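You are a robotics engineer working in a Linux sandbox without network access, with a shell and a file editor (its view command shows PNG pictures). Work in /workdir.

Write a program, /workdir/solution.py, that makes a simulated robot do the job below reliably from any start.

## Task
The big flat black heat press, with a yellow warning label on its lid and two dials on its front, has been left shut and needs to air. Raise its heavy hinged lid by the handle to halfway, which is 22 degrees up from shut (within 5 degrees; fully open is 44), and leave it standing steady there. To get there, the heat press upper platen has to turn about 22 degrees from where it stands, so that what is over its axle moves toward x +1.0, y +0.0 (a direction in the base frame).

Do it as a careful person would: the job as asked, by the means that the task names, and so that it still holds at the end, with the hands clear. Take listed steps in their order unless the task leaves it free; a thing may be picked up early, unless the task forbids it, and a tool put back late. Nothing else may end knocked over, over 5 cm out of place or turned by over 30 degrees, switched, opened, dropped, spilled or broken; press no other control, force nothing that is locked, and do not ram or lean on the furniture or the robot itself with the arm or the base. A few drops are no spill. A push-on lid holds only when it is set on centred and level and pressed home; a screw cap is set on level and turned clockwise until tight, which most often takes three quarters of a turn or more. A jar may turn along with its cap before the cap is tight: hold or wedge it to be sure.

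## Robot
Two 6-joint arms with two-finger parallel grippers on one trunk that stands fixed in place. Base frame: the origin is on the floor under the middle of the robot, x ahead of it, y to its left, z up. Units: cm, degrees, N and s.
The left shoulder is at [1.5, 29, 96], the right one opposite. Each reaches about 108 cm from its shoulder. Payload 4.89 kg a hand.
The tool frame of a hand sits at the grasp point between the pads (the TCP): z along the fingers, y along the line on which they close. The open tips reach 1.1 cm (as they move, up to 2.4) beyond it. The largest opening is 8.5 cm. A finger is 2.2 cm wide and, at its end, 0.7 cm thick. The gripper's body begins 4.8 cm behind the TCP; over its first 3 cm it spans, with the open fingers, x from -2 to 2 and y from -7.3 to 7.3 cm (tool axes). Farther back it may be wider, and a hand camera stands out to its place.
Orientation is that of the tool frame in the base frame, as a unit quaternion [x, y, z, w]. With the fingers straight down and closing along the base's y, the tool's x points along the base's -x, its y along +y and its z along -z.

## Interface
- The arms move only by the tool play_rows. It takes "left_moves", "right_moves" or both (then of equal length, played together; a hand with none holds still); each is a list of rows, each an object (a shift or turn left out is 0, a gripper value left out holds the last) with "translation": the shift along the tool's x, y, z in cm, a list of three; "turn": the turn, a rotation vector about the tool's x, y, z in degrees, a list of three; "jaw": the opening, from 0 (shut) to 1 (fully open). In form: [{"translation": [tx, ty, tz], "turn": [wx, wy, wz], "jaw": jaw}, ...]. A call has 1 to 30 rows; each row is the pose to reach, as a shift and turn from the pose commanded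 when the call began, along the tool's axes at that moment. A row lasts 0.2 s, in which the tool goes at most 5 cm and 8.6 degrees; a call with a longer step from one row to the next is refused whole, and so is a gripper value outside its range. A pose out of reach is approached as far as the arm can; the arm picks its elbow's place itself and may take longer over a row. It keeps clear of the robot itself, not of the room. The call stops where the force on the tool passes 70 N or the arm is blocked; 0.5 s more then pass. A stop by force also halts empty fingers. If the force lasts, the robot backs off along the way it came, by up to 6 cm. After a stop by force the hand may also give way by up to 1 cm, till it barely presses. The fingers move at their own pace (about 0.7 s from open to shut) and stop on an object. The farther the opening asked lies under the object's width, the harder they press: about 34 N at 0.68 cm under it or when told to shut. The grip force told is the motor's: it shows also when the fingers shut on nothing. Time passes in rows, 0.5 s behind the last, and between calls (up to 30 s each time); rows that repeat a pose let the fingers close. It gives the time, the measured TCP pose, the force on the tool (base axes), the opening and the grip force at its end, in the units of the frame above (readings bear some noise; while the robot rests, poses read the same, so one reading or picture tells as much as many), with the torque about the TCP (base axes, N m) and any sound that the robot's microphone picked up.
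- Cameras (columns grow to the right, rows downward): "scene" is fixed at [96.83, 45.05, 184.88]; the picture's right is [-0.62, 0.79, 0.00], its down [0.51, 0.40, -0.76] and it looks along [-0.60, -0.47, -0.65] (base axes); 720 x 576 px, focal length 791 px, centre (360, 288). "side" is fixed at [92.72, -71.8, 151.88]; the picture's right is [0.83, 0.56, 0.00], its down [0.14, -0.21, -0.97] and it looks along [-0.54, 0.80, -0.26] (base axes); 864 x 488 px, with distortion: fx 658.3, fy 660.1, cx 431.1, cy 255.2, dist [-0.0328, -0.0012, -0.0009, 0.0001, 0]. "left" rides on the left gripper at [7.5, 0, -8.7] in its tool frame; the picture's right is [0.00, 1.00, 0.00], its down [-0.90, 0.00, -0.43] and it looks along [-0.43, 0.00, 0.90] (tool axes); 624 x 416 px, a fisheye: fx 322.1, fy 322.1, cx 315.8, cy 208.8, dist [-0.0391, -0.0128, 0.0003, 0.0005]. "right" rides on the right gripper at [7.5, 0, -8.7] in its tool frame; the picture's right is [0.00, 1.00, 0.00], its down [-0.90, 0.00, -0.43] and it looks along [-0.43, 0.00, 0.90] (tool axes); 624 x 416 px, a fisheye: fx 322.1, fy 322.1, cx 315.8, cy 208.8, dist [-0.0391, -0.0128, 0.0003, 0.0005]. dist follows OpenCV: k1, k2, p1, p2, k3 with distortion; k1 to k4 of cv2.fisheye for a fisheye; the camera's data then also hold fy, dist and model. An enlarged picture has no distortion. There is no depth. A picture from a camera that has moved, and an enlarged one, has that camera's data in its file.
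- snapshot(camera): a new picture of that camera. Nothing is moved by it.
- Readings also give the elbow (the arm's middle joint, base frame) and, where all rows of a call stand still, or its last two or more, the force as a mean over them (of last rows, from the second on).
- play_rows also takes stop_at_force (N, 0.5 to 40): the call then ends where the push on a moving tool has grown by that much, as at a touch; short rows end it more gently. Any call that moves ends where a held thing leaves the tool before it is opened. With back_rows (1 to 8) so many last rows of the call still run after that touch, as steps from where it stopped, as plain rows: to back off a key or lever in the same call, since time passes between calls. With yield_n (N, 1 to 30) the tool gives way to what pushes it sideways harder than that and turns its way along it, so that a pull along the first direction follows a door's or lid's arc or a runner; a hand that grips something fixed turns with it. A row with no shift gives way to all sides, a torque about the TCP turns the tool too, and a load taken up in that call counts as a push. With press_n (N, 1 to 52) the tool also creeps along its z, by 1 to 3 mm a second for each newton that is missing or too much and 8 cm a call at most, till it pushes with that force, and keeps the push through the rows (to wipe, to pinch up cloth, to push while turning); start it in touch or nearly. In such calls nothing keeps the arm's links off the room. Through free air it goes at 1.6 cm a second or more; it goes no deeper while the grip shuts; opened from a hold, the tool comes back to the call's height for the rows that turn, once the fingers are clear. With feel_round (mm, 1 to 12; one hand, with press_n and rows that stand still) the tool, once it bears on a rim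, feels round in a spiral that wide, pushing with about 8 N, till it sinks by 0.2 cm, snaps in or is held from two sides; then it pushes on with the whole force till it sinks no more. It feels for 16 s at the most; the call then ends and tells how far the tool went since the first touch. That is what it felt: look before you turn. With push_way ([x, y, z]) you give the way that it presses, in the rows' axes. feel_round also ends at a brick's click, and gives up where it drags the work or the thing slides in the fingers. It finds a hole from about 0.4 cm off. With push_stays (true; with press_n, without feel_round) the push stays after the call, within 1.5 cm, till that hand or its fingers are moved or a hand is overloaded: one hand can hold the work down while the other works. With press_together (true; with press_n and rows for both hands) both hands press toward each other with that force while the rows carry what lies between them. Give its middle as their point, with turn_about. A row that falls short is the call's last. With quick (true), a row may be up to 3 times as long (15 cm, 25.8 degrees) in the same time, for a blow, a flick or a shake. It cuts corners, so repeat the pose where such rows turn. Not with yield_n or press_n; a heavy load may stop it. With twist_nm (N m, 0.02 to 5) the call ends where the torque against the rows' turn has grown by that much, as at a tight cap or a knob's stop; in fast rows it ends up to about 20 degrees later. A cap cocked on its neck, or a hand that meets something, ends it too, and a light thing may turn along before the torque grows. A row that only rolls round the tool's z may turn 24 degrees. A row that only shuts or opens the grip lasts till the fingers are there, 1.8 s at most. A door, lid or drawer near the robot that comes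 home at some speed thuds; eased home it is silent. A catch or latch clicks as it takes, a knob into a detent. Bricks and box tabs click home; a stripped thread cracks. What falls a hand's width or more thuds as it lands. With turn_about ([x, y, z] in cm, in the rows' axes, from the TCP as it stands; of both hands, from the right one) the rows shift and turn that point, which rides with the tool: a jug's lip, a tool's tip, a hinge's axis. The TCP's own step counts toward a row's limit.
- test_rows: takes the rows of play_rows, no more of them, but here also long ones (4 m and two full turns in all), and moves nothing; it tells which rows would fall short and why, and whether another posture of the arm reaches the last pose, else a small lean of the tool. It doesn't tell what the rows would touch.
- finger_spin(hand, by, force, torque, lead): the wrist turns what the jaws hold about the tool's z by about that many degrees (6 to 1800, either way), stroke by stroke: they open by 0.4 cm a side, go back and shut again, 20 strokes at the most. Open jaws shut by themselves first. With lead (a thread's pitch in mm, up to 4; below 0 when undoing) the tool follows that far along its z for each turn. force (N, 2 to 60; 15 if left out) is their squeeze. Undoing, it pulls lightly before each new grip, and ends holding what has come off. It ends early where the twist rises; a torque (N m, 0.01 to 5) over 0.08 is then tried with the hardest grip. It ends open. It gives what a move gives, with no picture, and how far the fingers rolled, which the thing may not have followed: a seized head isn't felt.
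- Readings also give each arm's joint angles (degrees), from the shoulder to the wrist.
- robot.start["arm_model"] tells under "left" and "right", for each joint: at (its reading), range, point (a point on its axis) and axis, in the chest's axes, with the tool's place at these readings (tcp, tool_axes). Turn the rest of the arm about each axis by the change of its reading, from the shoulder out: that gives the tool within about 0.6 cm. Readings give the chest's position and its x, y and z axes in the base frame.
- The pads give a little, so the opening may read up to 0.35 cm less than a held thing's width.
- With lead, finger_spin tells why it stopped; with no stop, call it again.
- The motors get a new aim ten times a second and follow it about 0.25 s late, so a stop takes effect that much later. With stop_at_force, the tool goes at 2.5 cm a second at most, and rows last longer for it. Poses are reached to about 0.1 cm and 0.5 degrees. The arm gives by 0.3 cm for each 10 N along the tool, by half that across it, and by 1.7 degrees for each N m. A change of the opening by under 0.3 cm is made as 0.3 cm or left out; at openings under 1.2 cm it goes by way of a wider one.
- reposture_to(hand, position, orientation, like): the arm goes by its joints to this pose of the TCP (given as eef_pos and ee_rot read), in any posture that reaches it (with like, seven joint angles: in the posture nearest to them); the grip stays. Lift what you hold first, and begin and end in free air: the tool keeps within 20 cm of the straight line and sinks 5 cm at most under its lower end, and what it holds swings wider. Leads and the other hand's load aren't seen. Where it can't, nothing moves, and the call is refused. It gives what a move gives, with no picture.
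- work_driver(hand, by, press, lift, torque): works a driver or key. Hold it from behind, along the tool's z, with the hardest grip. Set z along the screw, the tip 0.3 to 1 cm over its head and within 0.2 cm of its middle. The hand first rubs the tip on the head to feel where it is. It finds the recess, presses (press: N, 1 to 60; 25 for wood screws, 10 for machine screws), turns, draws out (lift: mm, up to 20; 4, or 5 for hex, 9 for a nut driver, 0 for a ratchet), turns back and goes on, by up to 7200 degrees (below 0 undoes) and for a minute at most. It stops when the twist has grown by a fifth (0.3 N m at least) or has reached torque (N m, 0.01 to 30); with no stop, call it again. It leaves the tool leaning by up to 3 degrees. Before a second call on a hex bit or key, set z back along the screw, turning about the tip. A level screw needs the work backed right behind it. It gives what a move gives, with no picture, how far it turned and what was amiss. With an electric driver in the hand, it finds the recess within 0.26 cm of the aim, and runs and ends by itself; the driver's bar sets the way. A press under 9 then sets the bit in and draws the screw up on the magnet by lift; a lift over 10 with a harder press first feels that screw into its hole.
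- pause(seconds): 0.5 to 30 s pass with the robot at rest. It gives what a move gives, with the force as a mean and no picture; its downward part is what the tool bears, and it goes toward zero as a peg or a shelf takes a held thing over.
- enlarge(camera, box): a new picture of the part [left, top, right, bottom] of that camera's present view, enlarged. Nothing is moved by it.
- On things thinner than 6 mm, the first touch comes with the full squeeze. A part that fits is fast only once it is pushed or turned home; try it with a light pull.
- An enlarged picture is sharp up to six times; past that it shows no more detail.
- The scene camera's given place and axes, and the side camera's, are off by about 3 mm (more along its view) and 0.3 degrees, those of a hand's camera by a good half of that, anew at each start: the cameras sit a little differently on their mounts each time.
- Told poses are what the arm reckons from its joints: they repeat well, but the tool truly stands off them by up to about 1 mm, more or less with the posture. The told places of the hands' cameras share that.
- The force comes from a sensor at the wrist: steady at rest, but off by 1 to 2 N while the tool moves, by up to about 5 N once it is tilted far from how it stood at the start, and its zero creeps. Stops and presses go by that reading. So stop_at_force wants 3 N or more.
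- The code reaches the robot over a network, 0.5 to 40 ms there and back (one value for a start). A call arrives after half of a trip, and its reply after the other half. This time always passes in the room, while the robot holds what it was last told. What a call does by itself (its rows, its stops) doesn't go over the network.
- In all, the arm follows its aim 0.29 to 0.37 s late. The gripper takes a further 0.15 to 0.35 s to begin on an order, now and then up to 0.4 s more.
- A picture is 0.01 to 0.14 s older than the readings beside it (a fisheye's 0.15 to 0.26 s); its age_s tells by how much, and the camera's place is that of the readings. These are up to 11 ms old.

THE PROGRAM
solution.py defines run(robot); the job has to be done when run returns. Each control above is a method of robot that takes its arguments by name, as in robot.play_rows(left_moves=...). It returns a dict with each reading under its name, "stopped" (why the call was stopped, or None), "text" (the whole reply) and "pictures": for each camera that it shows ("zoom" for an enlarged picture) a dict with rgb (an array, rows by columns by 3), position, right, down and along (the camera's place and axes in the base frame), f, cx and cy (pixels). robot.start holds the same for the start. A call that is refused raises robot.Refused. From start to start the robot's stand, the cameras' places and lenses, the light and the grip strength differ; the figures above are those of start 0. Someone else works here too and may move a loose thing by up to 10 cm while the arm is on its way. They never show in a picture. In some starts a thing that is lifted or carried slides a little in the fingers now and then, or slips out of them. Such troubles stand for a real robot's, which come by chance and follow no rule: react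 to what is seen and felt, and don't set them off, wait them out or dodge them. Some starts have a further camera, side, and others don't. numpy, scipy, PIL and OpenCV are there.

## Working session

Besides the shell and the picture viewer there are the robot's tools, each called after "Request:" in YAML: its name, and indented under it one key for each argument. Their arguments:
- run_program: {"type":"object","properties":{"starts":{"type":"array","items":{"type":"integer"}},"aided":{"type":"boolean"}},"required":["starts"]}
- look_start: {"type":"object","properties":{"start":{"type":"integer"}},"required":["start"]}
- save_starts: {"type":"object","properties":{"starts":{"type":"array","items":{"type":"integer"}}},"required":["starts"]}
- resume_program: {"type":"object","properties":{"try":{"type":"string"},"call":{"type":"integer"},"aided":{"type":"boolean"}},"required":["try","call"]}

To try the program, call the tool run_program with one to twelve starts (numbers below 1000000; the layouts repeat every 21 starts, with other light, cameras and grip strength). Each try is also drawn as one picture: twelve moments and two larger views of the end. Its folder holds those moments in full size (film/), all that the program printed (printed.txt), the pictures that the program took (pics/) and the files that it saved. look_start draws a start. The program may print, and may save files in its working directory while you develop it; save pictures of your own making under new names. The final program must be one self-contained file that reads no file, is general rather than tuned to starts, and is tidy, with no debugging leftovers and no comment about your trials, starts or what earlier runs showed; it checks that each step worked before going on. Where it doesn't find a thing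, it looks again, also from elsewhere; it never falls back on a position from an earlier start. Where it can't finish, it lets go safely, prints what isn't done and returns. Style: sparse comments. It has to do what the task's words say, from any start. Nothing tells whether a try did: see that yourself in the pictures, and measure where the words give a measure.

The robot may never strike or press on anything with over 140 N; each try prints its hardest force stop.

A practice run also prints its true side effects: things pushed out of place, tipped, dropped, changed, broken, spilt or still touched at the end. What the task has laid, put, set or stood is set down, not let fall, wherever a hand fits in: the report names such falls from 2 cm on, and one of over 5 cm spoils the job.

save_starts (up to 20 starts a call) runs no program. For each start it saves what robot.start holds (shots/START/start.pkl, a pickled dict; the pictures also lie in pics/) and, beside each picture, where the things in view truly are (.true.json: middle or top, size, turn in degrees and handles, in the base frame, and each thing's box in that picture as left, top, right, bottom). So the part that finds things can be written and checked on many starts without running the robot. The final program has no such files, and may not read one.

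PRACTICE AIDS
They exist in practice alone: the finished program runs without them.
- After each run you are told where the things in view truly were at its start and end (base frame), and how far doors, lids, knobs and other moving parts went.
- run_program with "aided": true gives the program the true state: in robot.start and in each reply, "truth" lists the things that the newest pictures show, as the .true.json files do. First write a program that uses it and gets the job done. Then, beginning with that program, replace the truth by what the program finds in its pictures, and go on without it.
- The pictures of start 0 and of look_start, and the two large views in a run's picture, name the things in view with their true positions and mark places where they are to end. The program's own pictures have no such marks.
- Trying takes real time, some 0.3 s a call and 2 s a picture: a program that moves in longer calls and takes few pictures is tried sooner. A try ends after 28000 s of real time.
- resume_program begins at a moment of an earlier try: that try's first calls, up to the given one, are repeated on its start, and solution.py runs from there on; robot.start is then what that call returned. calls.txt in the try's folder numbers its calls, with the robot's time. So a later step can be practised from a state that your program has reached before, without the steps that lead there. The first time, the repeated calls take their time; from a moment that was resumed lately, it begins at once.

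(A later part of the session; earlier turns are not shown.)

View /workdir/c.png

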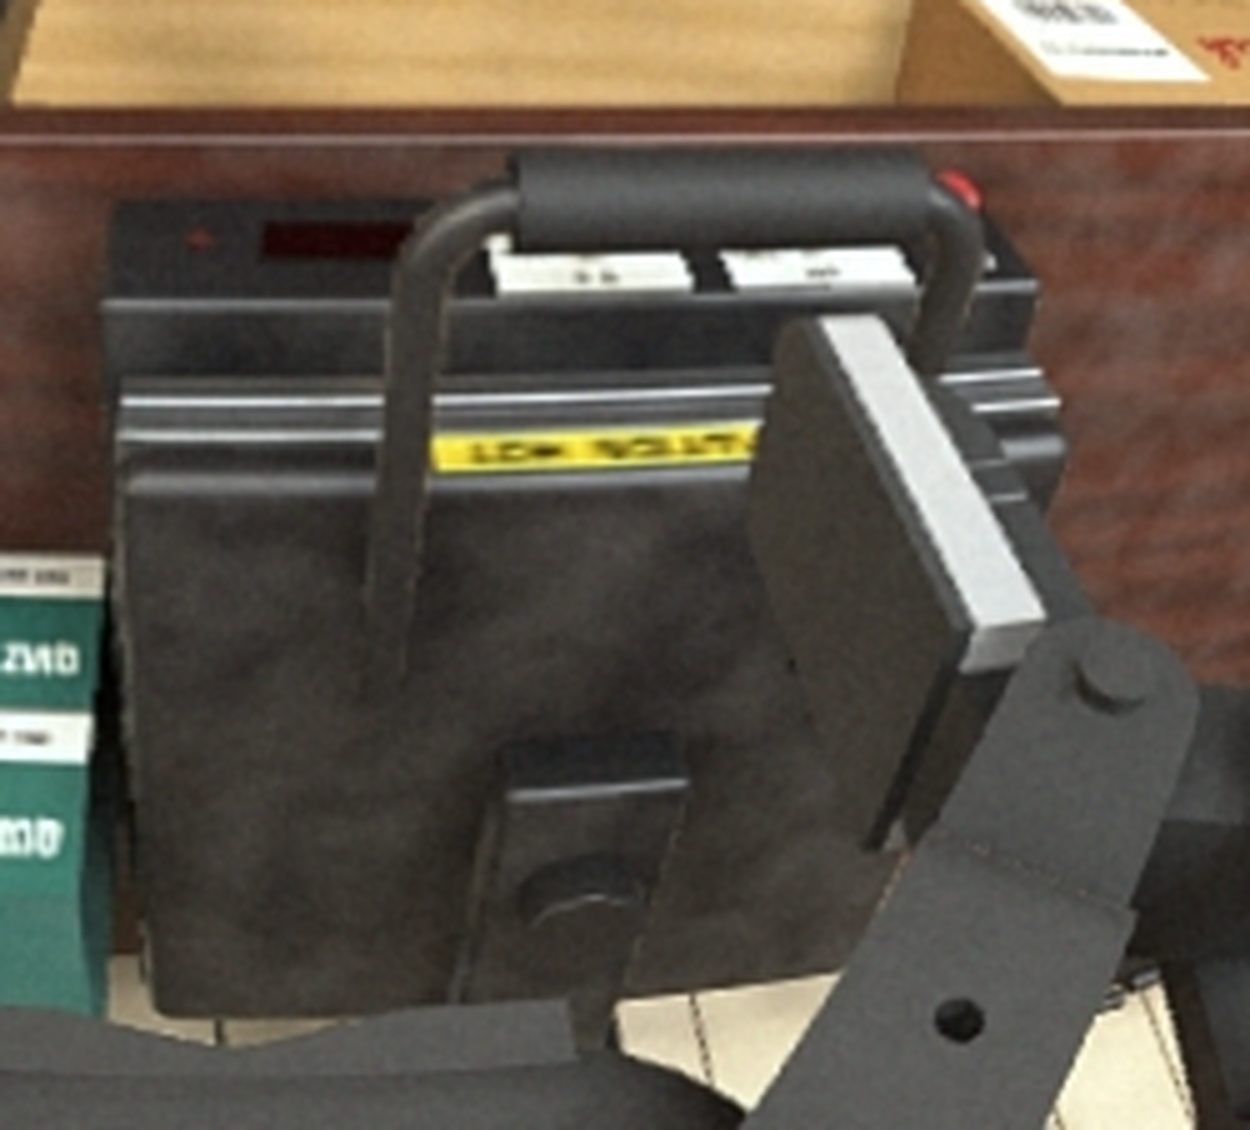

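```bash
mkdir -p /workdir/dev; cd /workdir; cat > solution.py <<'EOF'
import pickle
import numpy as np
from scipy.spatial.transform import Rotation as Rot

def pose(r, h):
    return np.array(r[h+'_eef_pos']), Rot.from_quat(r[h+'_ee_rot'])

def rows_to(p0, R0, p1, R1, n=None, jaw=None):
    d = R0.inv().apply(p1-p0); w = (R0.inv()*R1).as_rotvec(degrees=True)
    n = n or int(max(np.linalg.norm(d)/3.5, np.linalg.norm(w)/7, 1))+1
    return [dict(translation=list(d*k/n), turn=list(w*k/n), **({} if jaw is None else {'jaw': jaw})) for k in range(1, n+1)]

def aim(z, x):
    z = np.array(z, float); z /= np.linalg.norm(z)
    x = np.array(x, float); x -= z*(x@z); x /= np.linalg.norm(x)
    return Rot.from_matrix(np.c_[x, np.cross(z, x), z])

def pitched(deg):
    a = np.radians(deg)
    return aim([np.sin(a), 0, -np.cos(a)], [-np.cos(a), 0, -np.sin(a)])

def run(robot):
    r = robot.start
    print(r.get('truth'))
    H = np.array(r['truth'][0]['handles'][0])
    shots = []
    def go(h, p, R):
        nonlocal r
        r = robot.play_rows(**{h+'_moves': rows_to(*pose(r, h), np.array(p, float), R)})
        print(h, r['stopped'], r[h+'_eef_pos'], r[h+'_joint angles'], list(r.get('pictures', {})))
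    def snap(c):
        s = robot.snapshot(camera=c)
        shots.append(s['pictures'][c])
        print('snap', list(s))
    for h in ('left', 'right'):
        for sgn in (1, -1):
            for tilt in (0, 20):
                a = np.radians(tilt)
                R = aim([np.cos(a), 0, -np.sin(a)], [0, sgn, 0])
                t = robot.test_rows(**{h+'_moves': rows_to(*pose(r, h), H, R)})
                print(h, sgn, tilt, t)
    go('left', [38, 22, 135], pitched(35)); snap('left')
    go('right', [38, -22, 135], pitched(35)); snap('right')
    go('right', [40, -35, 135], pitched(35)); snap('right')
    go('left', H+[-10, 0, 18], pitched(25)); snap('left')
    go('left', H+[8, 0, 20], pitched(-10)); snap('left')
    go('left', H+[-14, 0, 8], pitched(55)); snap('left')
    go('left', H+[-10, 0, 35], pitched(50)); snap('left')
    pickle.dump(shots, open('shots.pkl', 'wb'))
EOF
```

```text
(no output)
```

Request:
run_program:
  starts: [0]
  aided: true

```text
start 0: the program ran to its end; ended at 14 s after 22 calls; force stops 0; side effects: gift bag was pushed out of place; gift bag is still touched; picture: runs/003_start0/film.png
truly, at the start (base frame, cm): heat press upper platen middle [90.7, 1.5, 98.8], turned to -0.0 degrees (shut 0.0, open 44.0)
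truly, at the end (base frame, cm): heat press upper platen middle [90.7, 1.5, 98.8], turned to -0.0 degrees (shut 0.0, open 44.0)
truly, parts that move: heat press upper platen turns from 0 (shut) to 44 (open) degrees: -0 at the start, -0 to -0 on the way, -0 at the end; heat press time dial turns from 0 (shut) to 140 (open) degrees: 0 at the start, 0 to 0 on the way, 0 at the end; heat press heat dial turns from 0 (shut) to 180 (open) degrees: 0 at the start, 0 to 0 on the way, 0 at the end; heat press power switch slides from 0 (shut) to 14 (open) mm: -0 at the start, -0 to -0 on the way, -0 at the end
: '', 'truth': [{'name': 'heat press upper platen', 'centre': [90.7, 1.5, 98.8], 'handles': [[58.5, 1.5, 103.0]], 'moves': 'turns', 'axis': [0.0, 1.0, 0.0], 'pivot': [115.5, 1.5, 102.0], 'now': -0.0, 'shut_open': [0.0, 44.0]}], 'pictures': {}}
right 1 0 {'stopped': None, 'text': 'every row is in reach', 'every row is in reach': '', 'truth': [{'name': 'heat press upper platen', 'centre': [90.7, 1.5, 98.8], 'handles': [[58.5, 1.5, 103.0]], 'moves': 'turns', 'axis': [0.0, 1.0, 0.0], 'pivot': [115.5, 1.5, 102.0], 'now': -0.0, 'shut_open': [0.0, 44.0]}], 'pictures': {}}
right 1 20 {'stopped': None, 'text': 'every row is in reach', 'every row is in reach': '', 'truth': [{'name': 'heat press upper platen', 'centre': [90.7, 1.5, 98.8], 'handles': [[58.5, 1.5, 103.0]], 'moves': 'turns', 'axis': [0.0, 1.0, 0.0], 'pivot': [115.5, 1.5, 102.0], 'now': -0.0, 'shut_open': [0.0, 44.0]}], 'pictures': {}}
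right -1 0 {'stopped': None, 'text': 'every row is in reach', 'every row is in reach': '', 'truth': [{'name': 'heat press upper platen', 'centre': [90.7, 1.5, 98.8], 'handles': [[58.5, 1.5, 103.0]], 'moves': 'turns', 'axis': [0.0, 1.0, 0.0], 'pivot': [115.5, 1.5, 102.0], 'now': -0.0, 'shut_open': [0.0, 44.0]}], 'pictures': {}}
right -1 20 {'stopped': None, 'text': 'every row is in reach', 'every row is in reach': '', 'truth': [{'name': 'heat press upper platen', 'centre': [90.7, 1.5, 98.8], 'handles': [[58.5, 1.5, 103.0]], 'moves': 'turns', 'axis': [0.0, 1.0, 0.0], 'pivot': [115.5, 1.5, 102.0], 'now': -0.0, 'shut_open': [0.0, 44.0]}], 'pictures': {}}
left None [37.95, 22.04, 134.99] [18.0, -28.9, 0.0, 94.5, 98.8, 100.2, 15.2] []
snap ['stopped', 'text', 'taken', 'truth', 'pictures']
right None [37.98, -22.0, 134.95] [18.1, -28.9, 0.0, 94.6, 99.0, 100.3, 15.2] []
snap ['stopped', 'text', 'taken', 'truth', 'pictures']
right None [39.98, -34.96, 135.07] [-20.3, -37.5, 0.0, 97.5, 93.5, 78.1, -16.8] []
snap ['stopped', 'text', 'taken', 'truth', 'pictures']
left None [48.53, 1.4, 121.07] [36.6, 2.1, 0.0, 86.5, 109.3, 104.8, 33.8] []
snap ['stopped', 'text', 'taken', 'truth', 'pictures']
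left None [65.23, 1.54, 122.76] [22.5, 49.0, 0.0, 3.2, 45.5, 86.9, 22.2] []
snap ['stopped', 'text', 'taken', 'truth', 'pictures']
left None [44.42, 1.58, 111.04] [47.8, 2.4, 0.0, 119.1, 165.4, 127.4, 32.4] []
snap ['stopped', 'text', 'taken', 'truth', 'pictures']
left None [48.67, 1.34, 137.93] [42.9, -0.5, 0.0, 78.0, 118.2, 121.5, 31.0] []
snap ['stopped', 'text', 'taken', 'truth', 'pictures']
```

View /workdir/runs/003_start0/film.png

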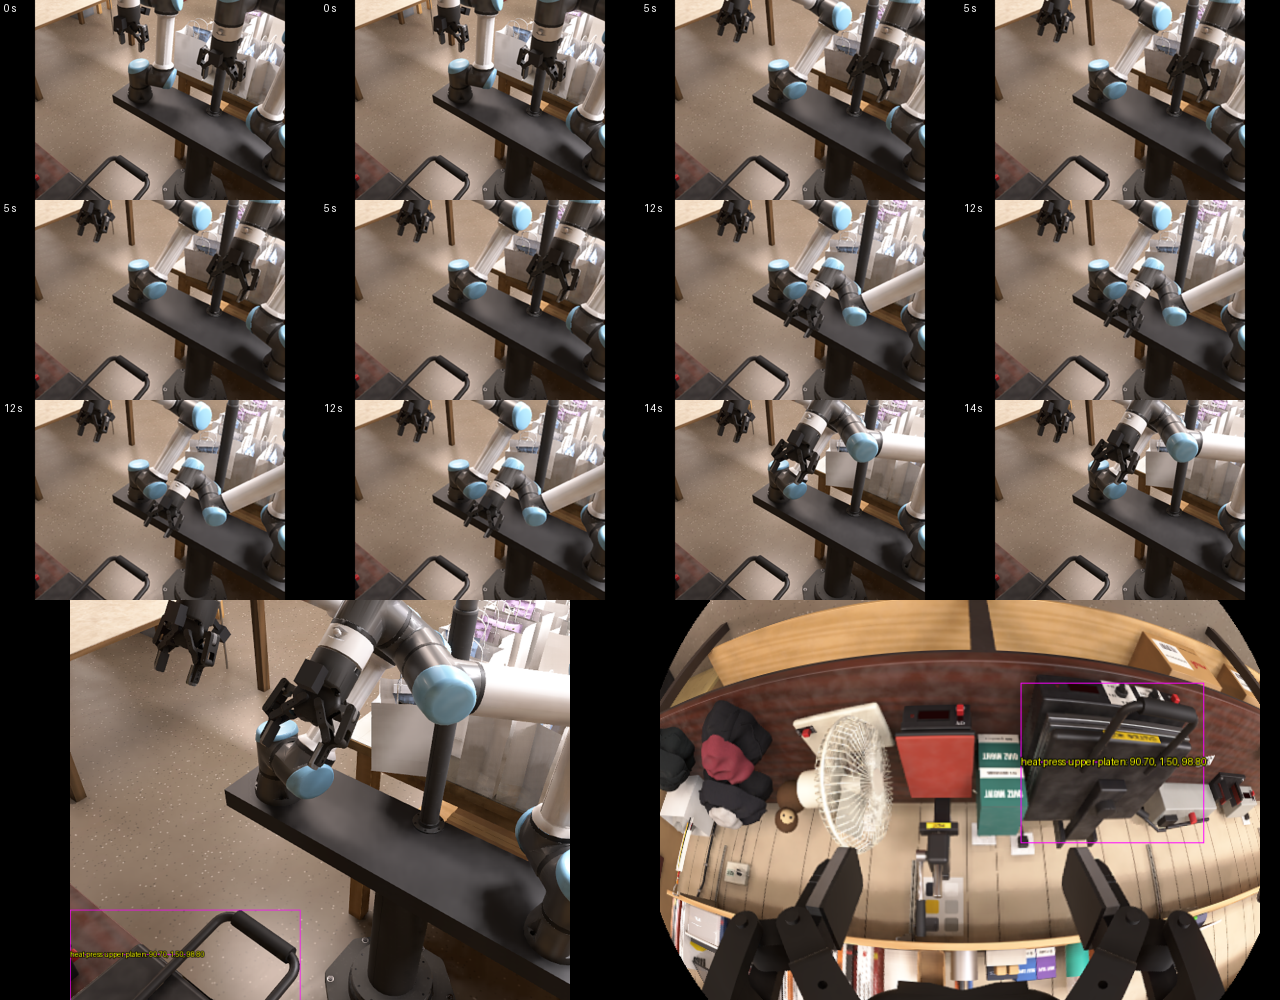

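```bash
cd /workdir/runs/003_start0; ls -R . | head -60; cat calls.txt | cut -c1-200; cut -c1-260 printed.txt
```

```text
.:
calls.txt
film
film.png
pics
printed.txt
shots.pkl
solution.py

./film:
00_0s.png
01_0s.png
02_5s.png
03_5s.png
04_5s.png
05_5s.png
06_12s.png
07_12s.png
08_12s.png
09_12s.png
10_14s.png
11_14s.png

./pics:
000_left.json
000_left.png
000_right.json
000_right.png
000_scene.json
000_scene.png
000_side.json
000_side.png
010_left.json
010_left.png
012_right.json
012_right.png
015_right.json
015_right.png
017_left.json
017_left.png
019_left.json
019_left.png
022_left.json
022_left.png
024_left.json
024_left.png
1 0.1 s test_rows
2 0.1 s test_rows
3 0.1 s test_rows
4 0.2 s test_rows
5 0.2 s test_rows
6 0.2 s test_rows
7 0.2 s test_rows
8 0.3 s test_rows
9 2.1 s play_rows
10 2.1 s snapshot
11 3.9 s play_rows
12 3.9 s snapshot
13 5.3 s play_rows
14 5.4 s snapshot
15 7.6 s play_rows
16 7.6 s snapshot
17 9.5 s play_rows
18 9.5 s snapshot
19 12.2 s play_rows
20 12.2 s snapshot
21 14.4 s play_rows
22 14.5 s snapshot
[{'name': 'heat press upper platen', 'centre': [90.7, 1.5, 98.8], 'handles': [[58.5, 1.5, 103.0]], 'moves': 'turns', 'axis': [0.0, 1.0, 0.0], 'pivot': [115.5, 1.5, 102.0], 'now': -0.0, 'shut_open': [0.0, 44.0]}]
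left 1 0 {'stopped': None, 'text': 'every row is in reach', 'every row is in reach': '', 'truth': [{'name': 'heat press upper platen', 'centre': [90.7, 1.5, 98.8], 'handles': [[58.5, 1.5, 103.0]], 'moves': 'turns', 'axis': [0.0, 1.0, 0.0], 'pivot': [115.5, 1.5
left 1 20 {'stopped': None, 'text': 'every row is in reach', 'every row is in reach': '', 'truth': [{'name': 'heat press upper platen', 'centre': [90.7, 1.5, 98.8], 'handles': [[58.5, 1.5, 103.0]], 'moves': 'turns', 'axis': [0.0, 1.0, 0.0], 'pivot': [115.5, 1.
left -1 0 {'stopped': None, 'text': 'every row is in reach', 'every row is in reach': '', 'truth': [{'name': 'heat press upper platen', 'centre': [90.7, 1.5, 98.8], 'handles': [[58.5, 1.5, 103.0]], 'moves': 'turns', 'axis': [0.0, 1.0, 0.0], 'pivot': [115.5, 1.
left -1 20 {'stopped': None, 'text': 'every row is in reach', 'every row is in reach': '', 'truth': [{'name': 'heat press upper platen', 'centre': [90.7, 1.5, 98.8], 'handles': [[58.5, 1.5, 103.0]], 'moves': 'turns', 'axis': [0.0, 1.0, 0.0], 'pivot': [115.5, 1
right 1 0 {'stopped': None, 'text': 'every row is in reach', 'every row is in reach': '', 'truth': [{'name': 'heat press upper platen', 'centre': [90.7, 1.5, 98.8], 'handles': [[58.5, 1.5, 103.0]], 'moves': 'turns', 'axis': [0.0, 1.0, 0.0], 'pivot': [115.5, 1.
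right 1 20 {'stopped': None, 'text': 'every row is in reach', 'every row is in reach': '', 'truth': [{'name': 'heat press upper platen', 'centre': [90.7, 1.5, 98.8], 'handles': [[58.5, 1.5, 103.0]], 'moves': 'turns', 'axis': [0.0, 1.0, 0.0], 'pivot': [115.5, 1
right -1 0 {'stopped': None, 'text': 'every row is in reach', 'every row is in reach': '', 'truth': [{'name': 'heat press upper platen', 'centre': [90.7, 1.5, 98.8], 'handles': [[58.5, 1.5, 103.0]], 'moves': 'turns', 'axis': [0.0, 1.0, 0.0], 'pivot': [115.5, 1
right -1 20 {'stopped': None, 'text': 'every row is in reach', 'every row is in reach': '', 'truth': [{'name': 'heat press upper platen', 'centre': [90.7, 1.5, 98.8], 'handles': [[58.5, 1.5, 103.0]], 'moves': 'turns', 'axis': [0.0, 1.0, 0.0], 'pivot': [115.5, 
left None [37.95, 22.04, 134.99] [18.0, -28.9, 0.0, 94.5, 98.8, 100.2, 15.2] []
snap ['stopped', 'text', 'taken', 'truth', 'pictures']
right None [37.98, -22.0, 134.95] [18.1, -28.9, 0.0, 94.6, 99.0, 100.3, 15.2] []
snap ['stopped', 'text', 'taken', 'truth', 'pictures']
right None [39.98, -34.96, 135.07] [-20.3, -37.5, 0.0, 97.5, 93.5, 78.1, -16.8] []
snap ['stopped', 'text', 'taken', 'truth', 'pictures']
left None [48.53, 1.4, 121.07] [36.6, 2.1, 0.0, 86.5, 109.3, 104.8, 33.8] []
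snap ['stopped', 'text', 'taken', 'truth', 'pictures']
left None [65.23, 1.54, 122.76] [22.5, 49.0, 0.0, 3.2, 45.5, 86.9, 22.2] []
snap ['stopped', 'text', 'taken', 'truth', 'pictures']
left None [44.42, 1.58, 111.04] [47.8, 2.4, 0.0, 119.1, 165.4, 127.4, 32.4] []
snap ['stopped', 'text', 'taken', 'truth', 'pictures']
left None [48.67, 1.34, 137.93] [42.9, -0.5, 0.0, 78.0, 118.2, 121.5, 31.0] []
snap ['stopped', 'text', 'taken', 'truth', 'pictures']
```

```bash
cd /workdir/runs/003_start0; python3 -c "
from PIL import Image
fs=['film/00_0s.png','film/02_5s.png','film/06_12s.png','film/11_14s.png']
ims=[Image.open(f) for f in fs]; w,h=ims[0].size; print(w,h)
M=Image.new('RGB',(w*2,h*2))
for i,im in enumerate(ims): M.paste(im,((i%2)*w,(i//2)*h))
M.save('/workdir/c.png')
fs=['010_left','012_right','017_left','019_left','022_left','024_left']
ims=[Image.open('pics/'+f+'.png') for f in fs]; w,h=ims[0].size
M=Image.new('RGB',(w*2,h*3))
for i,im in enumerate(ims): M.paste(im,((i%2)*w,(i//2)*h))
M.save('/workdir/d.png')
"
```

```text
640 400
```

View /workdir/c.png

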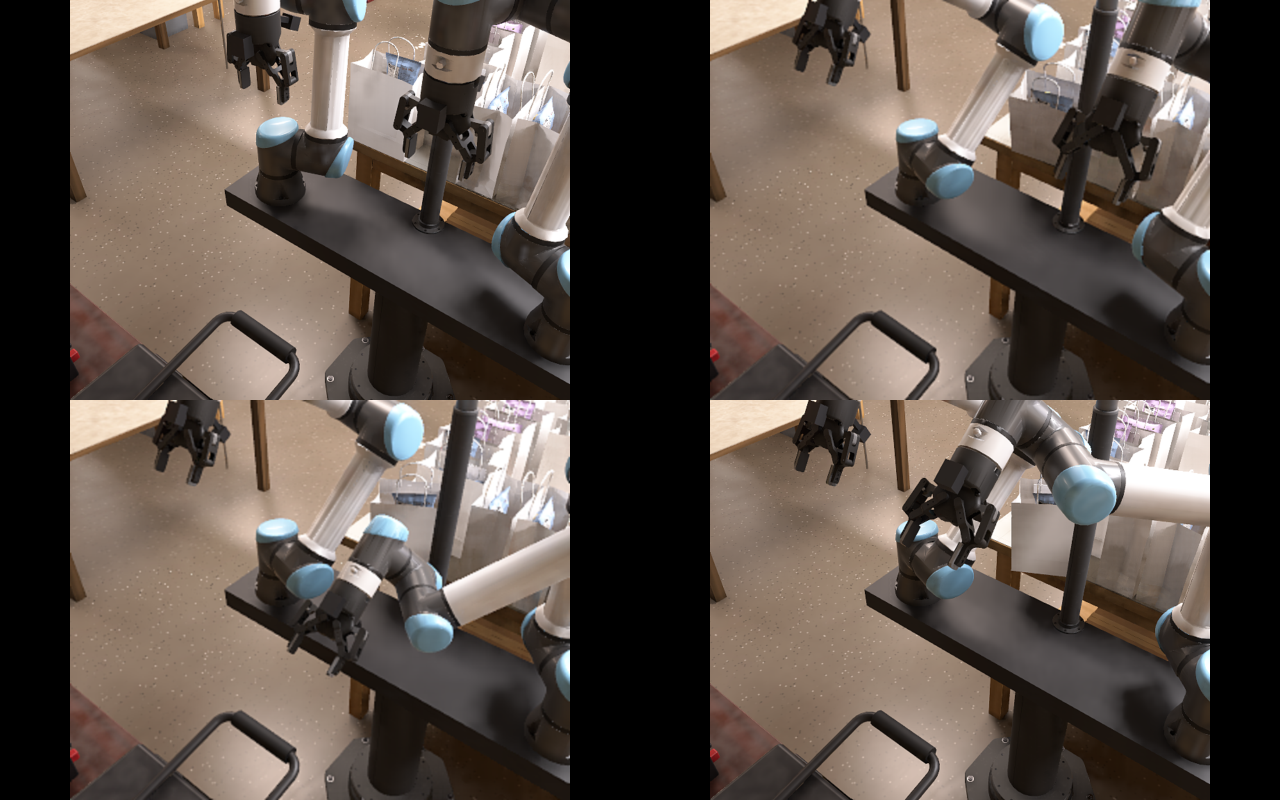

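View /workdir/d.png

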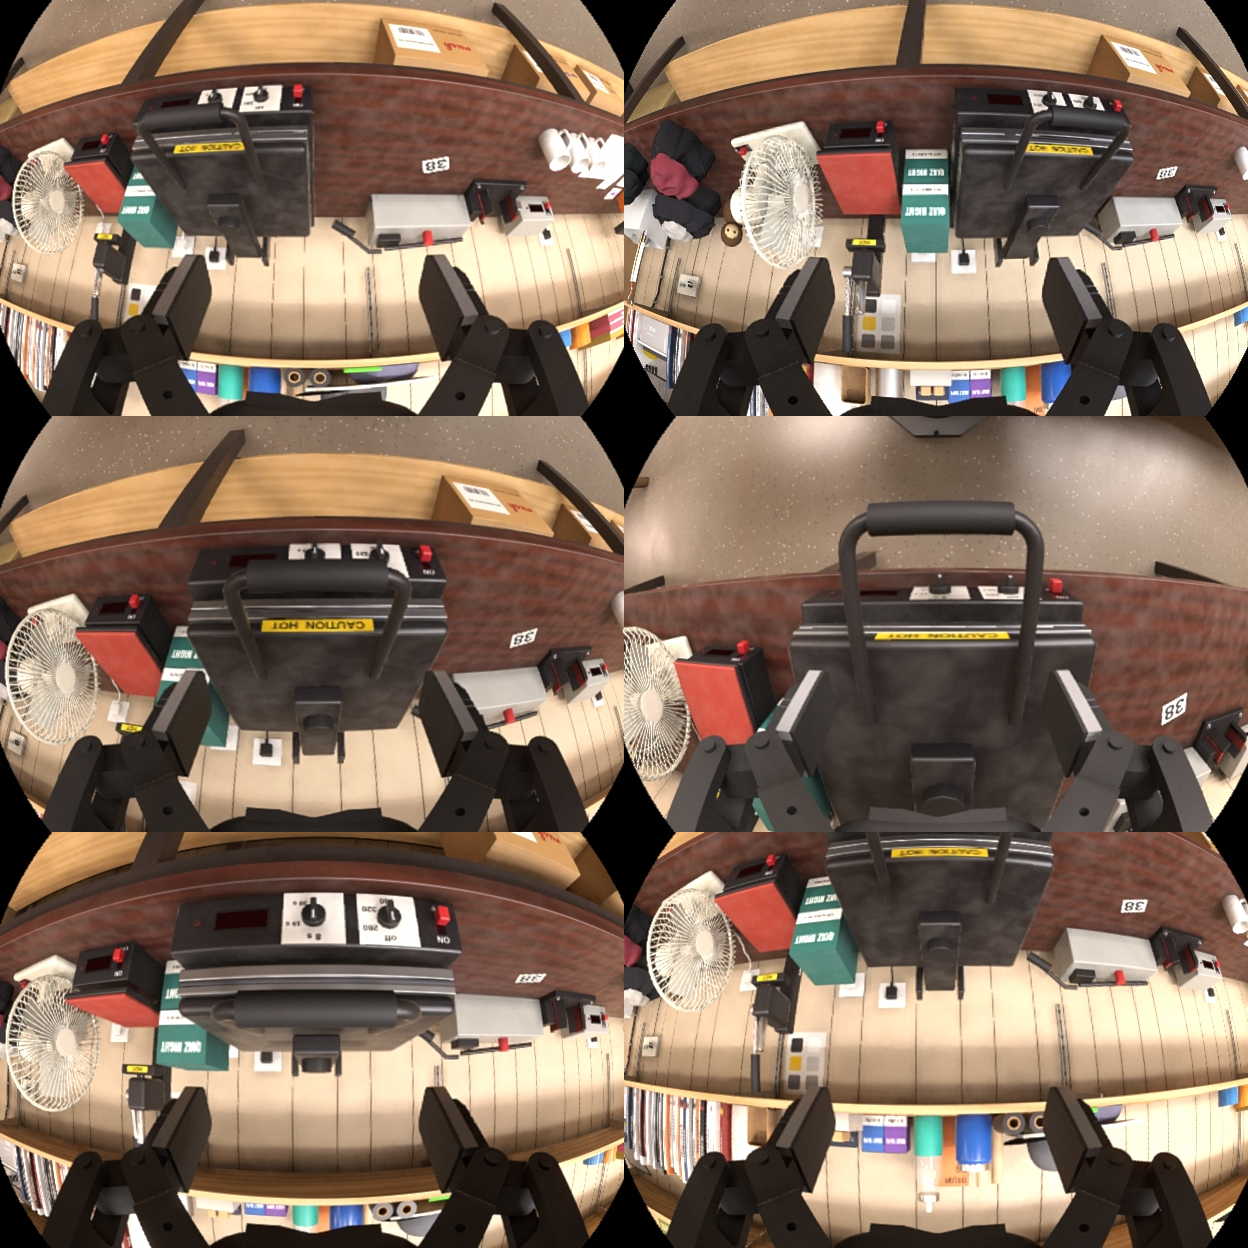

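```bash
cd /workdir/dev; cat > kin.py <<'EOF'
import pickle, numpy as np
from scipy.spatial.transform import Rotation as Rot
from scipy.optimize import least_squares
S=pickle.load(open('/workdir/shots/0/start.pkl','rb'))
def fk(h,q,S=S):
    m=S['arm_model'][h]
    R=np.eye(3); t=np.array(S['chest position'],float); pts=[]
    for a,p,q0,qi in zip(m['axis'],m['point'],m['at'],q):
        a=np.array(a);p=np.array(p)
        pts.append(R@p+t)
        if a@a<.5: continue
        Q=Rot.from_rotvec(a/np.linalg.norm(a)*(qi-q0),degrees=True).as_matrix()
        t=t+R@(p-Q@p); R=R@Q
    return R@np.array(m['tcp'])+t, R@np.array(m['tool_axes']).T, np.array(pts)
def ik(h,p,R,q):
    def f(x):
        a,B,_=fk(h,x); return np.r_[a-p,Rot.from_matrix(B@R.as_matrix().T).as_rotvec()*30,x[2]]
    r=least_squares(f,q); return r.x,np.linalg.norm(r.fun)
def aim(z, x):
    z = np.array(z, float); z /= np.linalg.norm(z)
    x = np.array(x, float); x -= z*(x@z); x /= np.linalg.norm(x)
    return Rot.from_matrix(np.c_[x, np.cross(z, x), z])
def pitched(deg):
    a = np.radians(deg)
    return aim([np.sin(a), 0, -np.cos(a)], [-np.cos(a), 0, -np.sin(a)])
def path(h,poses,S=S,verbose=True):
    q=np.array(S['arm_model'][h]['at'],float)
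    p0,R0,_=fk(h,q); R0=Rot.from_matrix(R0)
    for p,R in poses:
        p=np.array(p,float); w=(R0.inv()*R).as_rotvec(); mn=99; me=0
        for s in np.linspace(0,1,9)[1:]:
            q,e=ik(h,p0+(p-p0)*s,R0*Rot.from_rotvec(w*s),q); pts=fk(h,q)[2]; mn=min(mn,pts[3][0]); me=max(me,e)
        print(h,p.round(0),'q',q.round(0),'err %.1f'%me,'min elbow x %.1f'%mn,'elb',pts[3].round(0),'w',pts[4].round(0),pts[5].round(0))
        p0,R0=p,R
if __name__=='__main__':
    path('right',[([38,-22,135],pitched(35)),([40,-35,135],pitched(35))])
    for H in ([53.5,6.5,103],[53.5,1.5,103],[58.5,1.5,103]):
      H=np.array(H)
      for h in ('left',):
        for sgn in (1,-1):
          for tilt in (15,35):
            print('---',H,sgn,tilt)
            def G(t):
                a=np.radians(t); return aim([np.cos(a),0,-np.sin(a)],[0,sgn,0])
            top=H+[4.5,0,21.3]
            path(h,[(H+[2,0,18],pitched(0)),(H-10*G(tilt).as_matrix()[:,2]+[0,0,3],G(tilt)),(H,G(tilt)),(top,G(tilt+22)),(top-10*G(tilt+22).as_matrix()[:,2],G(tilt+22))])
EOF
python3 kin.py
```

```text
right [ 38. -22. 135.] q [ 18. -29.  -0.  95.  99. 100.  15.] err 0.0 min elbow x -13.8 elb [-14. -48. 133.] w [ 20. -37. 149.] [ 16. -25. 149.]
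right [ 40. -35. 135.] q [-20. -37.   0.  97.  93.  79. -16.] err 0.0 min elbow x -18.5 elb [-18. -33. 130.] w [ 14. -44. 149.] [ 18. -32. 149.]
--- [ 53.5   6.5 103. ] 1 15
left [ 56.   6. 121.] q [23. 15.  0. 63. 78. 90. 23.] err 0.0 min elbow x 0.0 elb [ 16.  37. 137.] w [ 51.  22. 145.] [ 46.  10. 145.]
left [ 44.   6. 109.] q [ 47.  13.  -0. 132. 213. 135. -74.] err 0.0 min elbow x 6.5 elb [ 12.  35. 137.] w [ 27.  18. 106.] [ 18.   9. 106.]
left [ 54.   6. 103.] q [ 38.  26.   0. 125. 223. 126. -79.] err 0.0 min elbow x 12.9 elb [ 20.  30. 134.] w [ 35.  19. 100.] [ 28.   8. 100.]
left [ 58.   6. 124.] q [ 31.   2.   0.  99. 149. 114. -70.] err 0.0 min elbow x 6.7 elb [  7.  41. 138.] w [ 40.  21. 131.] [ 33.  10. 131.]
left [ 50.   6. 130.] q [ 37.  -7.   0.  98. 137. 119. -65.] err 0.0 min elbow x 1.6 elb [  2.  44. 138.] w [ 33.  21. 138.] [ 25.  11. 138.]
--- [ 53.5   6.5 103. ] 1 35
left [ 56.   6. 121.] q [23. 15.  0. 63. 78. 90. 23.] err 0.0 min elbow x 0.0 elb [ 16.  37. 137.] w [ 51.  22. 145.] [ 46.  10. 145.]
left [ 45.   6. 112.] q [ 42.  -3.   0. 124. 168. 123. -63.] err 0.0 min elbow x 3.8 elb [  4.  43. 138.] w [ 29.  21. 118.] [ 20.  11. 118.]
left [ 54.   6. 103.] q [ 35.  13.   0. 123. 186. 118. -68.] err 0.0 min elbow x 4.8 elb [ 13.  36. 137.] w [ 36.  21. 109.] [ 28.  10. 109.]
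left [ 58.   6. 124.] q [ 28.   4.  -0.  84. 118. 105. -66.] err 0.0 min elbow x 7.1 elb [  8.  40. 138.] w [ 43.  22. 140.] [ 37.  11. 140.]
left [ 53.   6. 133.] q [ 31.   0.   0.  76. 105. 106. -63.] err 0.0 min elbow x 5.7 elb [  6.  41. 138.] w [ 38.  22. 148.] [ 32.  11. 148.]
--- [ 53.5   6.5 103. ] -1 15
left [ 56.   6. 121.] q [23. 15.  0. 63. 78. 90. 23.] err 0.0 min elbow x 0.0 elb [ 16.  37. 137.] w [ 51.  22. 145.] [ 46.  10. 145.]
left [ 44.   6. 109.] q [ 47.  13.  -0. 132. 213. 135. 106.] err 0.0 min elbow x 0.2 elb [ 12.  35. 137.] w [ 27.  18. 106.] [ 18.   9. 106.]
left [ 54.   6. 103.] q [ 38.  26.   0. 125. 223. 126. 101.] err 0.0 min elbow x 12.9 elb [ 20.  30. 134.] w [ 35.  19. 100.] [ 28.   8. 100.]
left [ 58.   6. 124.] q [ 31.   2.   0.  99. 149. 114. 110.] err 0.0 min elbow x 6.7 elb [  7.  41. 138.] w [ 40.  21. 131.] [ 33.  10. 131.]
left [ 50.   6. 130.] q [ 37.  -7.   0.  98. 137. 119. 115.] err 0.0 min elbow x 1.6 elb [  2.  44. 138.] w [ 33.  21. 138.] [ 25.  11. 138.]
--- [ 53.5   6.5 103. ] -1 35
left [ 56.   6. 121.] q [23. 15.  0. 63. 78. 90. 23.] err 0.0 min elbow x 0.0 elb [ 16.  37. 137.] w [ 51.  22. 145.] [ 46.  10. 145.]
left [ 45.   6. 112.] q [ 42.  -3.  -0. 124. 168. 123. 117.] err 0.0 min elbow x 0.8 elb [  4.  43. 138.] w [ 29.  21. 118.] [ 20.  11. 118.]
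left [ 54.   6. 103.] q [ 35.  13.  -0. 123. 186. 118. 112.] err 0.0 min elbow x 4.8 elb [ 13.  36. 137.] w [ 36.  21. 109.] [ 28.  10. 109.]
left [ 58.   6. 124.] q [ 28.   4.  -0.  84. 118. 105. 114.] err 0.0 min elbow x 7.1 elb [  8.  40. 138.] w [ 43.  22. 140.] [ 37.  11. 140.]
left [ 53.   6. 133.] q [ 31.   0.   0.  76. 105. 106. 117.] err 0.0 min elbow x 5.8 elb [  6.  41. 138.] w [ 38.  22. 148.] [ 32.  11. 148.]
--- [ 53.5   1.5 103. ] 1 15
left [ 56.   2. 121.] q [27. 20.  0. 56. 76. 90. 27.] err 0.0 min elbow x 0.4 elb [ 19.  35. 136.] w [ 52.  17. 145.] [ 47.   6. 145.]
left [ 44.   2. 109.] q [ 52.  17.   0. 125. 208. 140. -72.] err 0.0 min elbow x 9.1 elb [ 13.  32. 137.] w [ 28.  12. 106.] [ 18.   5. 106.]
left [ 54.   2. 103.] q [ 43.  29.  -0. 118. 218. 131. -77.] err 0.0 min elbow x 14.1 elb [ 21.  27. 133.] w [ 36.  13. 100.] [ 28.   4. 100.]
left [ 58.   2. 124.] q [ 36.   7.  -0.  93. 147. 118. -66.] err 0.0 min elbow x 9.5 elb [  9.  39. 138.] w [ 41.  16. 132.] [ 33.   6. 132.]
left [ 50.   2. 130.] q [ 42.  -1.   0.  92. 135. 122. -61.] err 0.0 min elbow x 4.9 elb [  5.  42. 138.] w [ 34.  16. 138.] [ 25.   6. 138.]
--- [ 53.5   1.5 103. ] 1 35
left [ 56.   2. 121.] q [27. 20.  0. 56. 76. 90. 27.] err 0.0 min elbow x 0.4 elb [ 19.  35. 136.] w [ 52.  17. 145.] [ 47.   6. 145.]
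left [ 45.   2. 112.] q [ 47.   3.   0. 118. 165. 127. -58.] err 0.0 min elbow x 6.8 elb [  7.  40. 138.] w [ 30.  15. 119.] [ 21.   7. 119.]
left [ 54.   2. 103.] q [ 40.  17.   0. 117. 182. 122. -64.] err 0.0 min elbow x 7.7 elb [ 15.  34. 137.] w [ 37.  16. 109.] [ 28.   6. 109.]
left [ 58.   2. 124.] q [ 32.   9.  -0.  78. 116. 107. -62.] err 0.0 min elbow x 9.9 elb [ 11.  38. 138.] w [ 44.  17. 140.] [ 37.   6. 140.]
left [ 53.   2. 133.] q [ 36.   5.   0.  70. 103. 109. -59.] err 0.0 min elbow x 8.8 elb [  9.  39. 138.] w [ 40.  17. 148.] [ 32.   7. 148.]
--- [ 53.5   1.5 103. ] -1 15
left [ 56.   2. 121.] q [27. 20.  0. 56. 76. 90. 27.] err 0.0 min elbow x 0.4 elb [ 19.  35. 136.] w [ 52.  17. 145.] [ 47.   6. 145.]
left [ 44.   2. 109.] q [ 52.  17.   0. 125. 208. 140. 108.] err 0.0 min elbow x 3.7 elb [ 13.  32. 137.] w [ 28.  12. 106.] [ 18.   5. 106.]
left [ 54.   2. 103.] q [ 43.  29.  -0. 118. 218. 131. 103.] err 0.0 min elbow x 14.1 elb [ 21.  27. 133.] w [ 36.  13. 100.] [ 28.   4. 100.]
left [ 58.   2. 124.] q [ 36.   7.  -0.  93. 147. 118. 114.] err 0.0 min elbow x 9.5 elb [  9.  39. 138.] w [ 41.  16. 132.] [ 33.   6. 132.]
left [ 50.   2. 130.] q [ 42.  -1.  -0.  92. 135. 122. 119.] err 0.0 min elbow x 4.9 elb [  5.  42. 138.] w [ 34.  16. 138.] [ 25.   6. 138.]
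--- [ 53.5   1.5 103. ] -1 35
left [ 56.   2. 121.] q [27. 20.  0. 56. 76. 90. 27.] err 0.0 min elbow x 0.4 elb [ 19.  35. 136.] w [ 52.  17. 145.] [ 47.   6. 145.]
left [ 45.   2. 112.] q [ 47.   3.  -0. 118. 165. 127. 122.] err 0.0 min elbow x 4.3 elb [  7.  40. 138.] w [ 30.  15. 119.] [ 21.   7. 119.]
left [ 54.   2. 103.] q [ 40.  17.   0. 117. 182. 122. 116.] err 0.0 min elbow x 7.7 elb [ 15.  34. 137.] w [ 37.  16. 109.] [ 28.   6. 109.]
left [ 58.   2. 124.] q [ 32.   9.   0.  78. 116. 107. 118.] err 0.0 min elbow x 9.9 elb [ 11.  38. 138.] w [ 44.  17. 140.] [ 37.   6. 140.]
left [ 53.   2. 133.] q [ 36.   5.  -0.  70. 103. 109. 121.] err 0.0 min elbow x 8.9 elb [  9.  39. 138.] w [ 40.  17. 148.] [ 32.   7. 148.]
--- [ 58.5   1.5 103. ] 1 15
left [ 60.   2. 121.] q [25. 27.  0. 47. 73. 90. 25.] err 0.0 min elbow x 0.9 elb [ 23.  33. 134.] w [ 57.  17. 145.] [ 51.   6. 145.]
left [ 49.   2. 109.] q [ 47.  20.  -0. 121. 209. 135. -74.] err 0.0 min elbow x 11.5 elb [ 15.  31. 136.] w [ 32.  13. 106.] [ 23.   4. 106.]
left [ 58.   2. 103.] q [ 39.  32.  -0. 113. 216. 127. -78.] err 0.0 min elbow x 16.3 elb [ 23.  27. 132.] w [ 41.  13. 100.] [ 33.   4. 100.]
left [ 63.   2. 124.] q [ 33.  11.   0.  88. 147. 116. -69.] err 0.0 min elbow x 12.6 elb [ 13.  37. 138.] w [ 45.  16. 131.] [ 38.   5. 131.]
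left [ 55.   2. 130.] q [ 38.   3.   0.  88. 137. 120. -65.] err 0.0 min elbow x 7.4 elb [  7.  40. 138.] w [ 38.  16. 138.] [ 30.   6. 138.]
--- [ 58.5   1.5 103. ] 1 35
left [ 60.   2. 121.] q [25. 27.  0. 47. 73. 90. 25.] err 0.0 min elbow x 0.9 elb [ 23.  33. 134.] w [ 57.  17. 145.] [ 51.   6. 145.]
left [ 50.   2. 112.] q [ 42.   6.   0. 114. 167. 124. -62.] err 0.0 min elbow x 9.0 elb [  9.  38. 138.] w [ 34.  16. 118.] [ 25.   6. 118.]
left [ 58.   2. 103.] q [ 36.  20.   0. 112. 182. 119. -67.] err 0.0 min elbow x 10.0 elb [ 18.  33. 136.] w [ 41.  16. 109.] [ 33.   5. 109.]
left [ 63.   2. 124.] q [ 30.  14.  -0.  72. 116. 106. -64.] err 0.0 min elbow x 13.0 elb [ 15.  36. 137.] w [ 49.  17. 140.] [ 42.   6. 140.]
left [ 58.   2. 133.] q [ 33.  10.   0.  64. 103. 107. -62.] err 0.0 min elbow x 12.0 elb [ 12.  37. 138.] w [ 44.  17. 148.] [ 37.   6. 148.]
--- [ 58.5   1.5 103. ] -1 15
left [ 60.   2. 121.] q [25. 27.  0. 47. 73. 90. 25.] err 0.0 min elbow x 0.9 elb [ 23.  33. 134.] w [ 57.  17. 145.] [ 51.   6. 145.]
left [ 49.   2. 109.] q [ 47.  20.   0. 121. 209. 135. 106.] err 0.0 min elbow x 6.9 elb [ 15.  31. 136.] w [ 32.  13. 106.] [ 23.   4. 106.]
left [ 58.   2. 103.] q [ 39.  32.   0. 113. 216. 127. 102.] err 0.0 min elbow x 16.3 elb [ 23.  27. 132.] w [ 41.  13. 100.] [ 33.   4. 100.]
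left [ 63.   2. 124.] q [ 33.  11.   0.  88. 147. 116. 111.] err 0.0 min elbow x 12.6 elb [ 13.  37. 138.] w [ 45.  16. 131.] [ 38.   5. 131.]
left [ 55.   2. 130.] q [ 38.   3.  -0.  88. 137. 120. 115.] err 0.0 min elbow x 7.4 elb [  7.  40. 138.] w [ 38.  16. 138.] [ 30.   6. 138.]
--- [ 58.5   1.5 103. ] -1 35
left [ 60.   2. 121.] q [25. 27.  0. 47. 73. 90. 25.] err 0.0 min elbow x 0.9 elb [ 23.  33. 134.] w [ 57.  17. 145.] [ 51.   6. 145.]
left [ 50.   2. 112.] q [ 42.   6.   0. 114. 167. 124. 118.] err 0.0 min elbow x 7.0 elb [  9.  38. 138.] w [ 34.  16. 118.] [ 25.   6. 118.]
left [ 58.   2. 103.] q [ 36.  20.  -0. 112. 182. 119. 113.] err 0.0 min elbow x 10.0 elb [ 18.  33. 136.] w [ 41.  16. 109.] [ 33.   5. 109.]
left [ 63.   2. 124.] q [ 30.  14.  -0.  72. 116. 106. 116.] err 0.0 min elbow x 13.0 elb [ 15.  36. 137.] w [ 49.  17. 140.] [ 42.   6. 140.]
left [ 58.   2. 133.] q [ 33.  10.   0.  64. 103. 107. 118.] err 0.0 min elbow x 12.0 elb [ 12.  37. 138.] w [ 44.  17. 148.] [ 37.   6. 148.]
```

```bash
cd /workdir/dev; python3 -c "
from kin import *
for i in (0,15,13):
  Si=pickle.load(open(f'/workdir/shots/{i}/start.pkl','rb'))
  path('right',[([52,-26,135],pitched(15))],Si)
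  path('left',[([52,22,135],pitched(15))],Si)
path('right',[([50,-30,135],pitched(10)),([56,-30,135],pitched(25)),([56,-30,145],pitched(35))])
"; cd /workdir; cat > solution.py <<'EOF'
import pickle
import numpy as np
from scipy.spatial.transform import Rotation as Rot

def pose(r, h):
    return np.array(r[h+'_eef_pos']), Rot.from_quat(r[h+'_ee_rot'])

def rows_to(p0, R0, p1, R1, n=None, jaw=None):
    d = R0.inv().apply(p1-p0); w = (R0.inv()*R1).as_rotvec(degrees=True)
    n = n or int(max(np.linalg.norm(d)/3.5, np.linalg.norm(w)/7, 1))+1
    return [dict(translation=list(d*k/n), turn=list(w*k/n), **({} if jaw is None else {'jaw': jaw})) for k in range(1, n+1)]

def aim(z, x):
    z = np.array(z, float); z /= np.linalg.norm(z)
    x = np.array(x, float); x -= z*(x@z); x /= np.linalg.norm(x)
    return Rot.from_matrix(np.c_[x, np.cross(z, x), z])

def pitched(deg):
    a = np.radians(deg)
    return aim([np.sin(a), 0, -np.cos(a)], [-np.cos(a), 0, -np.sin(a)])

def run(robot):
    r = robot.start
    H = np.array(r['truth'][0]['handles'][0]); P = np.array(r['truth'][0]['pivot'])
    shots = []
    def show(tag, h='left'):
        print(tag, r['time'], r['stopped'], r[h+'_eef_pos'], 'F', r[h+'_ft_force'], 'T', r[h+'_ft_torque'], r[h+'_gripper_width'], r[h+'_finger_force'], 'elbow', r[h+'_elbow'], [t['now'] for t in r.get('truth', [])])
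    def go(h, p, R, **k):
        nonlocal r
        r = robot.play_rows(**{h+'_moves': rows_to(*pose(r, h), np.array(p, float), R, **k)})
        show('go '+h, h)
    def snap(c):
        s = robot.snapshot(camera=c)
        shots.append((s['pictures'][c], s['truth']))
    go('right', [52, -26, 135], pitched(15)); snap('right')
    go('left', [52, 22, 135], pitched(15)); snap('left')
    go('left', H+[5, 6, 16], pitched(-5)); snap('left')
    go('left', H+[5, -6, 16], pitched(-5)); snap('left')
    a = np.radians(20); G = aim([np.cos(a), 0, -np.sin(a)], [0, 1, 0]); z = G.as_matrix()[:, 2]
    go('left', H-10*z+[0, 0, 8], G)
    go('left', H-8*z, G); snap('left')
    go('left', H, G, n=8); snap('left')
    r = robot.play_rows(left_moves=[dict(jaw=0)]); show('shut'); print(r['text'])
    r = robot.pause(seconds=0.5); show('pause'); snap('left')
    p0, R0 = H, G
    for ang in (1, 3, 6, 10, 14, 18, 22):
        Q = Rot.from_rotvec([0, ang, 0], degrees=True)
        p1, R1 = P+Q.apply(H-P), Q*G
        r = robot.play_rows(left_moves=rows_to(p0, R0, p1, R1, n=6)); print(p1.round(2)); show(ang)
        if r['stopped']: break
        p0, R0 = p1, R1
    r = robot.pause(seconds=1); show('pause'); snap('left'); snap('right')
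    r = robot.play_rows(left_moves=[dict(jaw=1)]); show('open')
    p, R = pose(r, 'left')
    go('left', p-10*R.as_matrix()[:, 2], R, n=8); snap('left')
    r = robot.pause(seconds=10); snap('left'); snap('right'); show('end')
    pickle.dump(shots, open('shots.pkl', 'wb'))
EOF
```

```text
right [ 52. -26. 135.] q [ 4. -5. -0. 69. 78. 91.  4.] err 0.0 min elbow x -0.9 elb [  2. -42. 138.] w [ 37. -39. 156.] [ 36. -27. 156.]
left [ 52.  22. 135.] q [ 9. -3. -0. 67. 78. 92.  9.] err 0.0 min elbow x -1.2 elb [  4.  42. 138.] w [ 38.  36. 156.] [ 36.  24. 156.]
right [ 52. -26. 135.] q [ 4. -5. -0. 69. 78. 91.  4.] err 0.0 min elbow x 1.9 elb [  2. -42. 138.] w [ 37. -39. 156.] [ 36. -27. 156.]
left [ 52.  22. 135.] q [ 9. -3. -0. 67. 78. 92.  9.] err 0.0 min elbow x -0.7 elb [  4.  42. 138.] w [ 38.  36. 156.] [ 36.  24. 156.]
right [ 52. -26. 135.] q [ 4. -5.  0. 69. 78. 91.  4.] err 0.0 min elbow x 1.8 elb [  2. -42. 138.] w [ 37. -39. 156.] [ 36. -27. 156.]
left [ 52.  22. 135.] q [ 9. -3. -0. 67. 78. 92.  9.] err 0.0 min elbow x -4.5 elb [  4.  42. 138.] w [ 38.  36. 156.] [ 36.  24. 156.]
right [ 50. -30. 135.] q [-2. -7. -0. 68. 71. 90. -2.] err 0.0 min elbow x -1.2 elb [  1. -41. 138.] w [ 35. -42. 157.] [ 36. -30. 157.]
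right [ 56. -30. 135.] q [-2. -8. -0. 76. 93. 89. -2.] err 0.0 min elbow x -0.1 elb [ -0. -41. 138.] w [ 36. -42. 153.] [ 37. -30. 153.]
right [ 56. -30. 145.] q [-2. -8.  0. 65. 93. 89. -2.] err 0.0 min elbow x -0.1 elb [  0. -41. 138.] w [ 33. -42. 159.] [ 34. -30. 159.]
```

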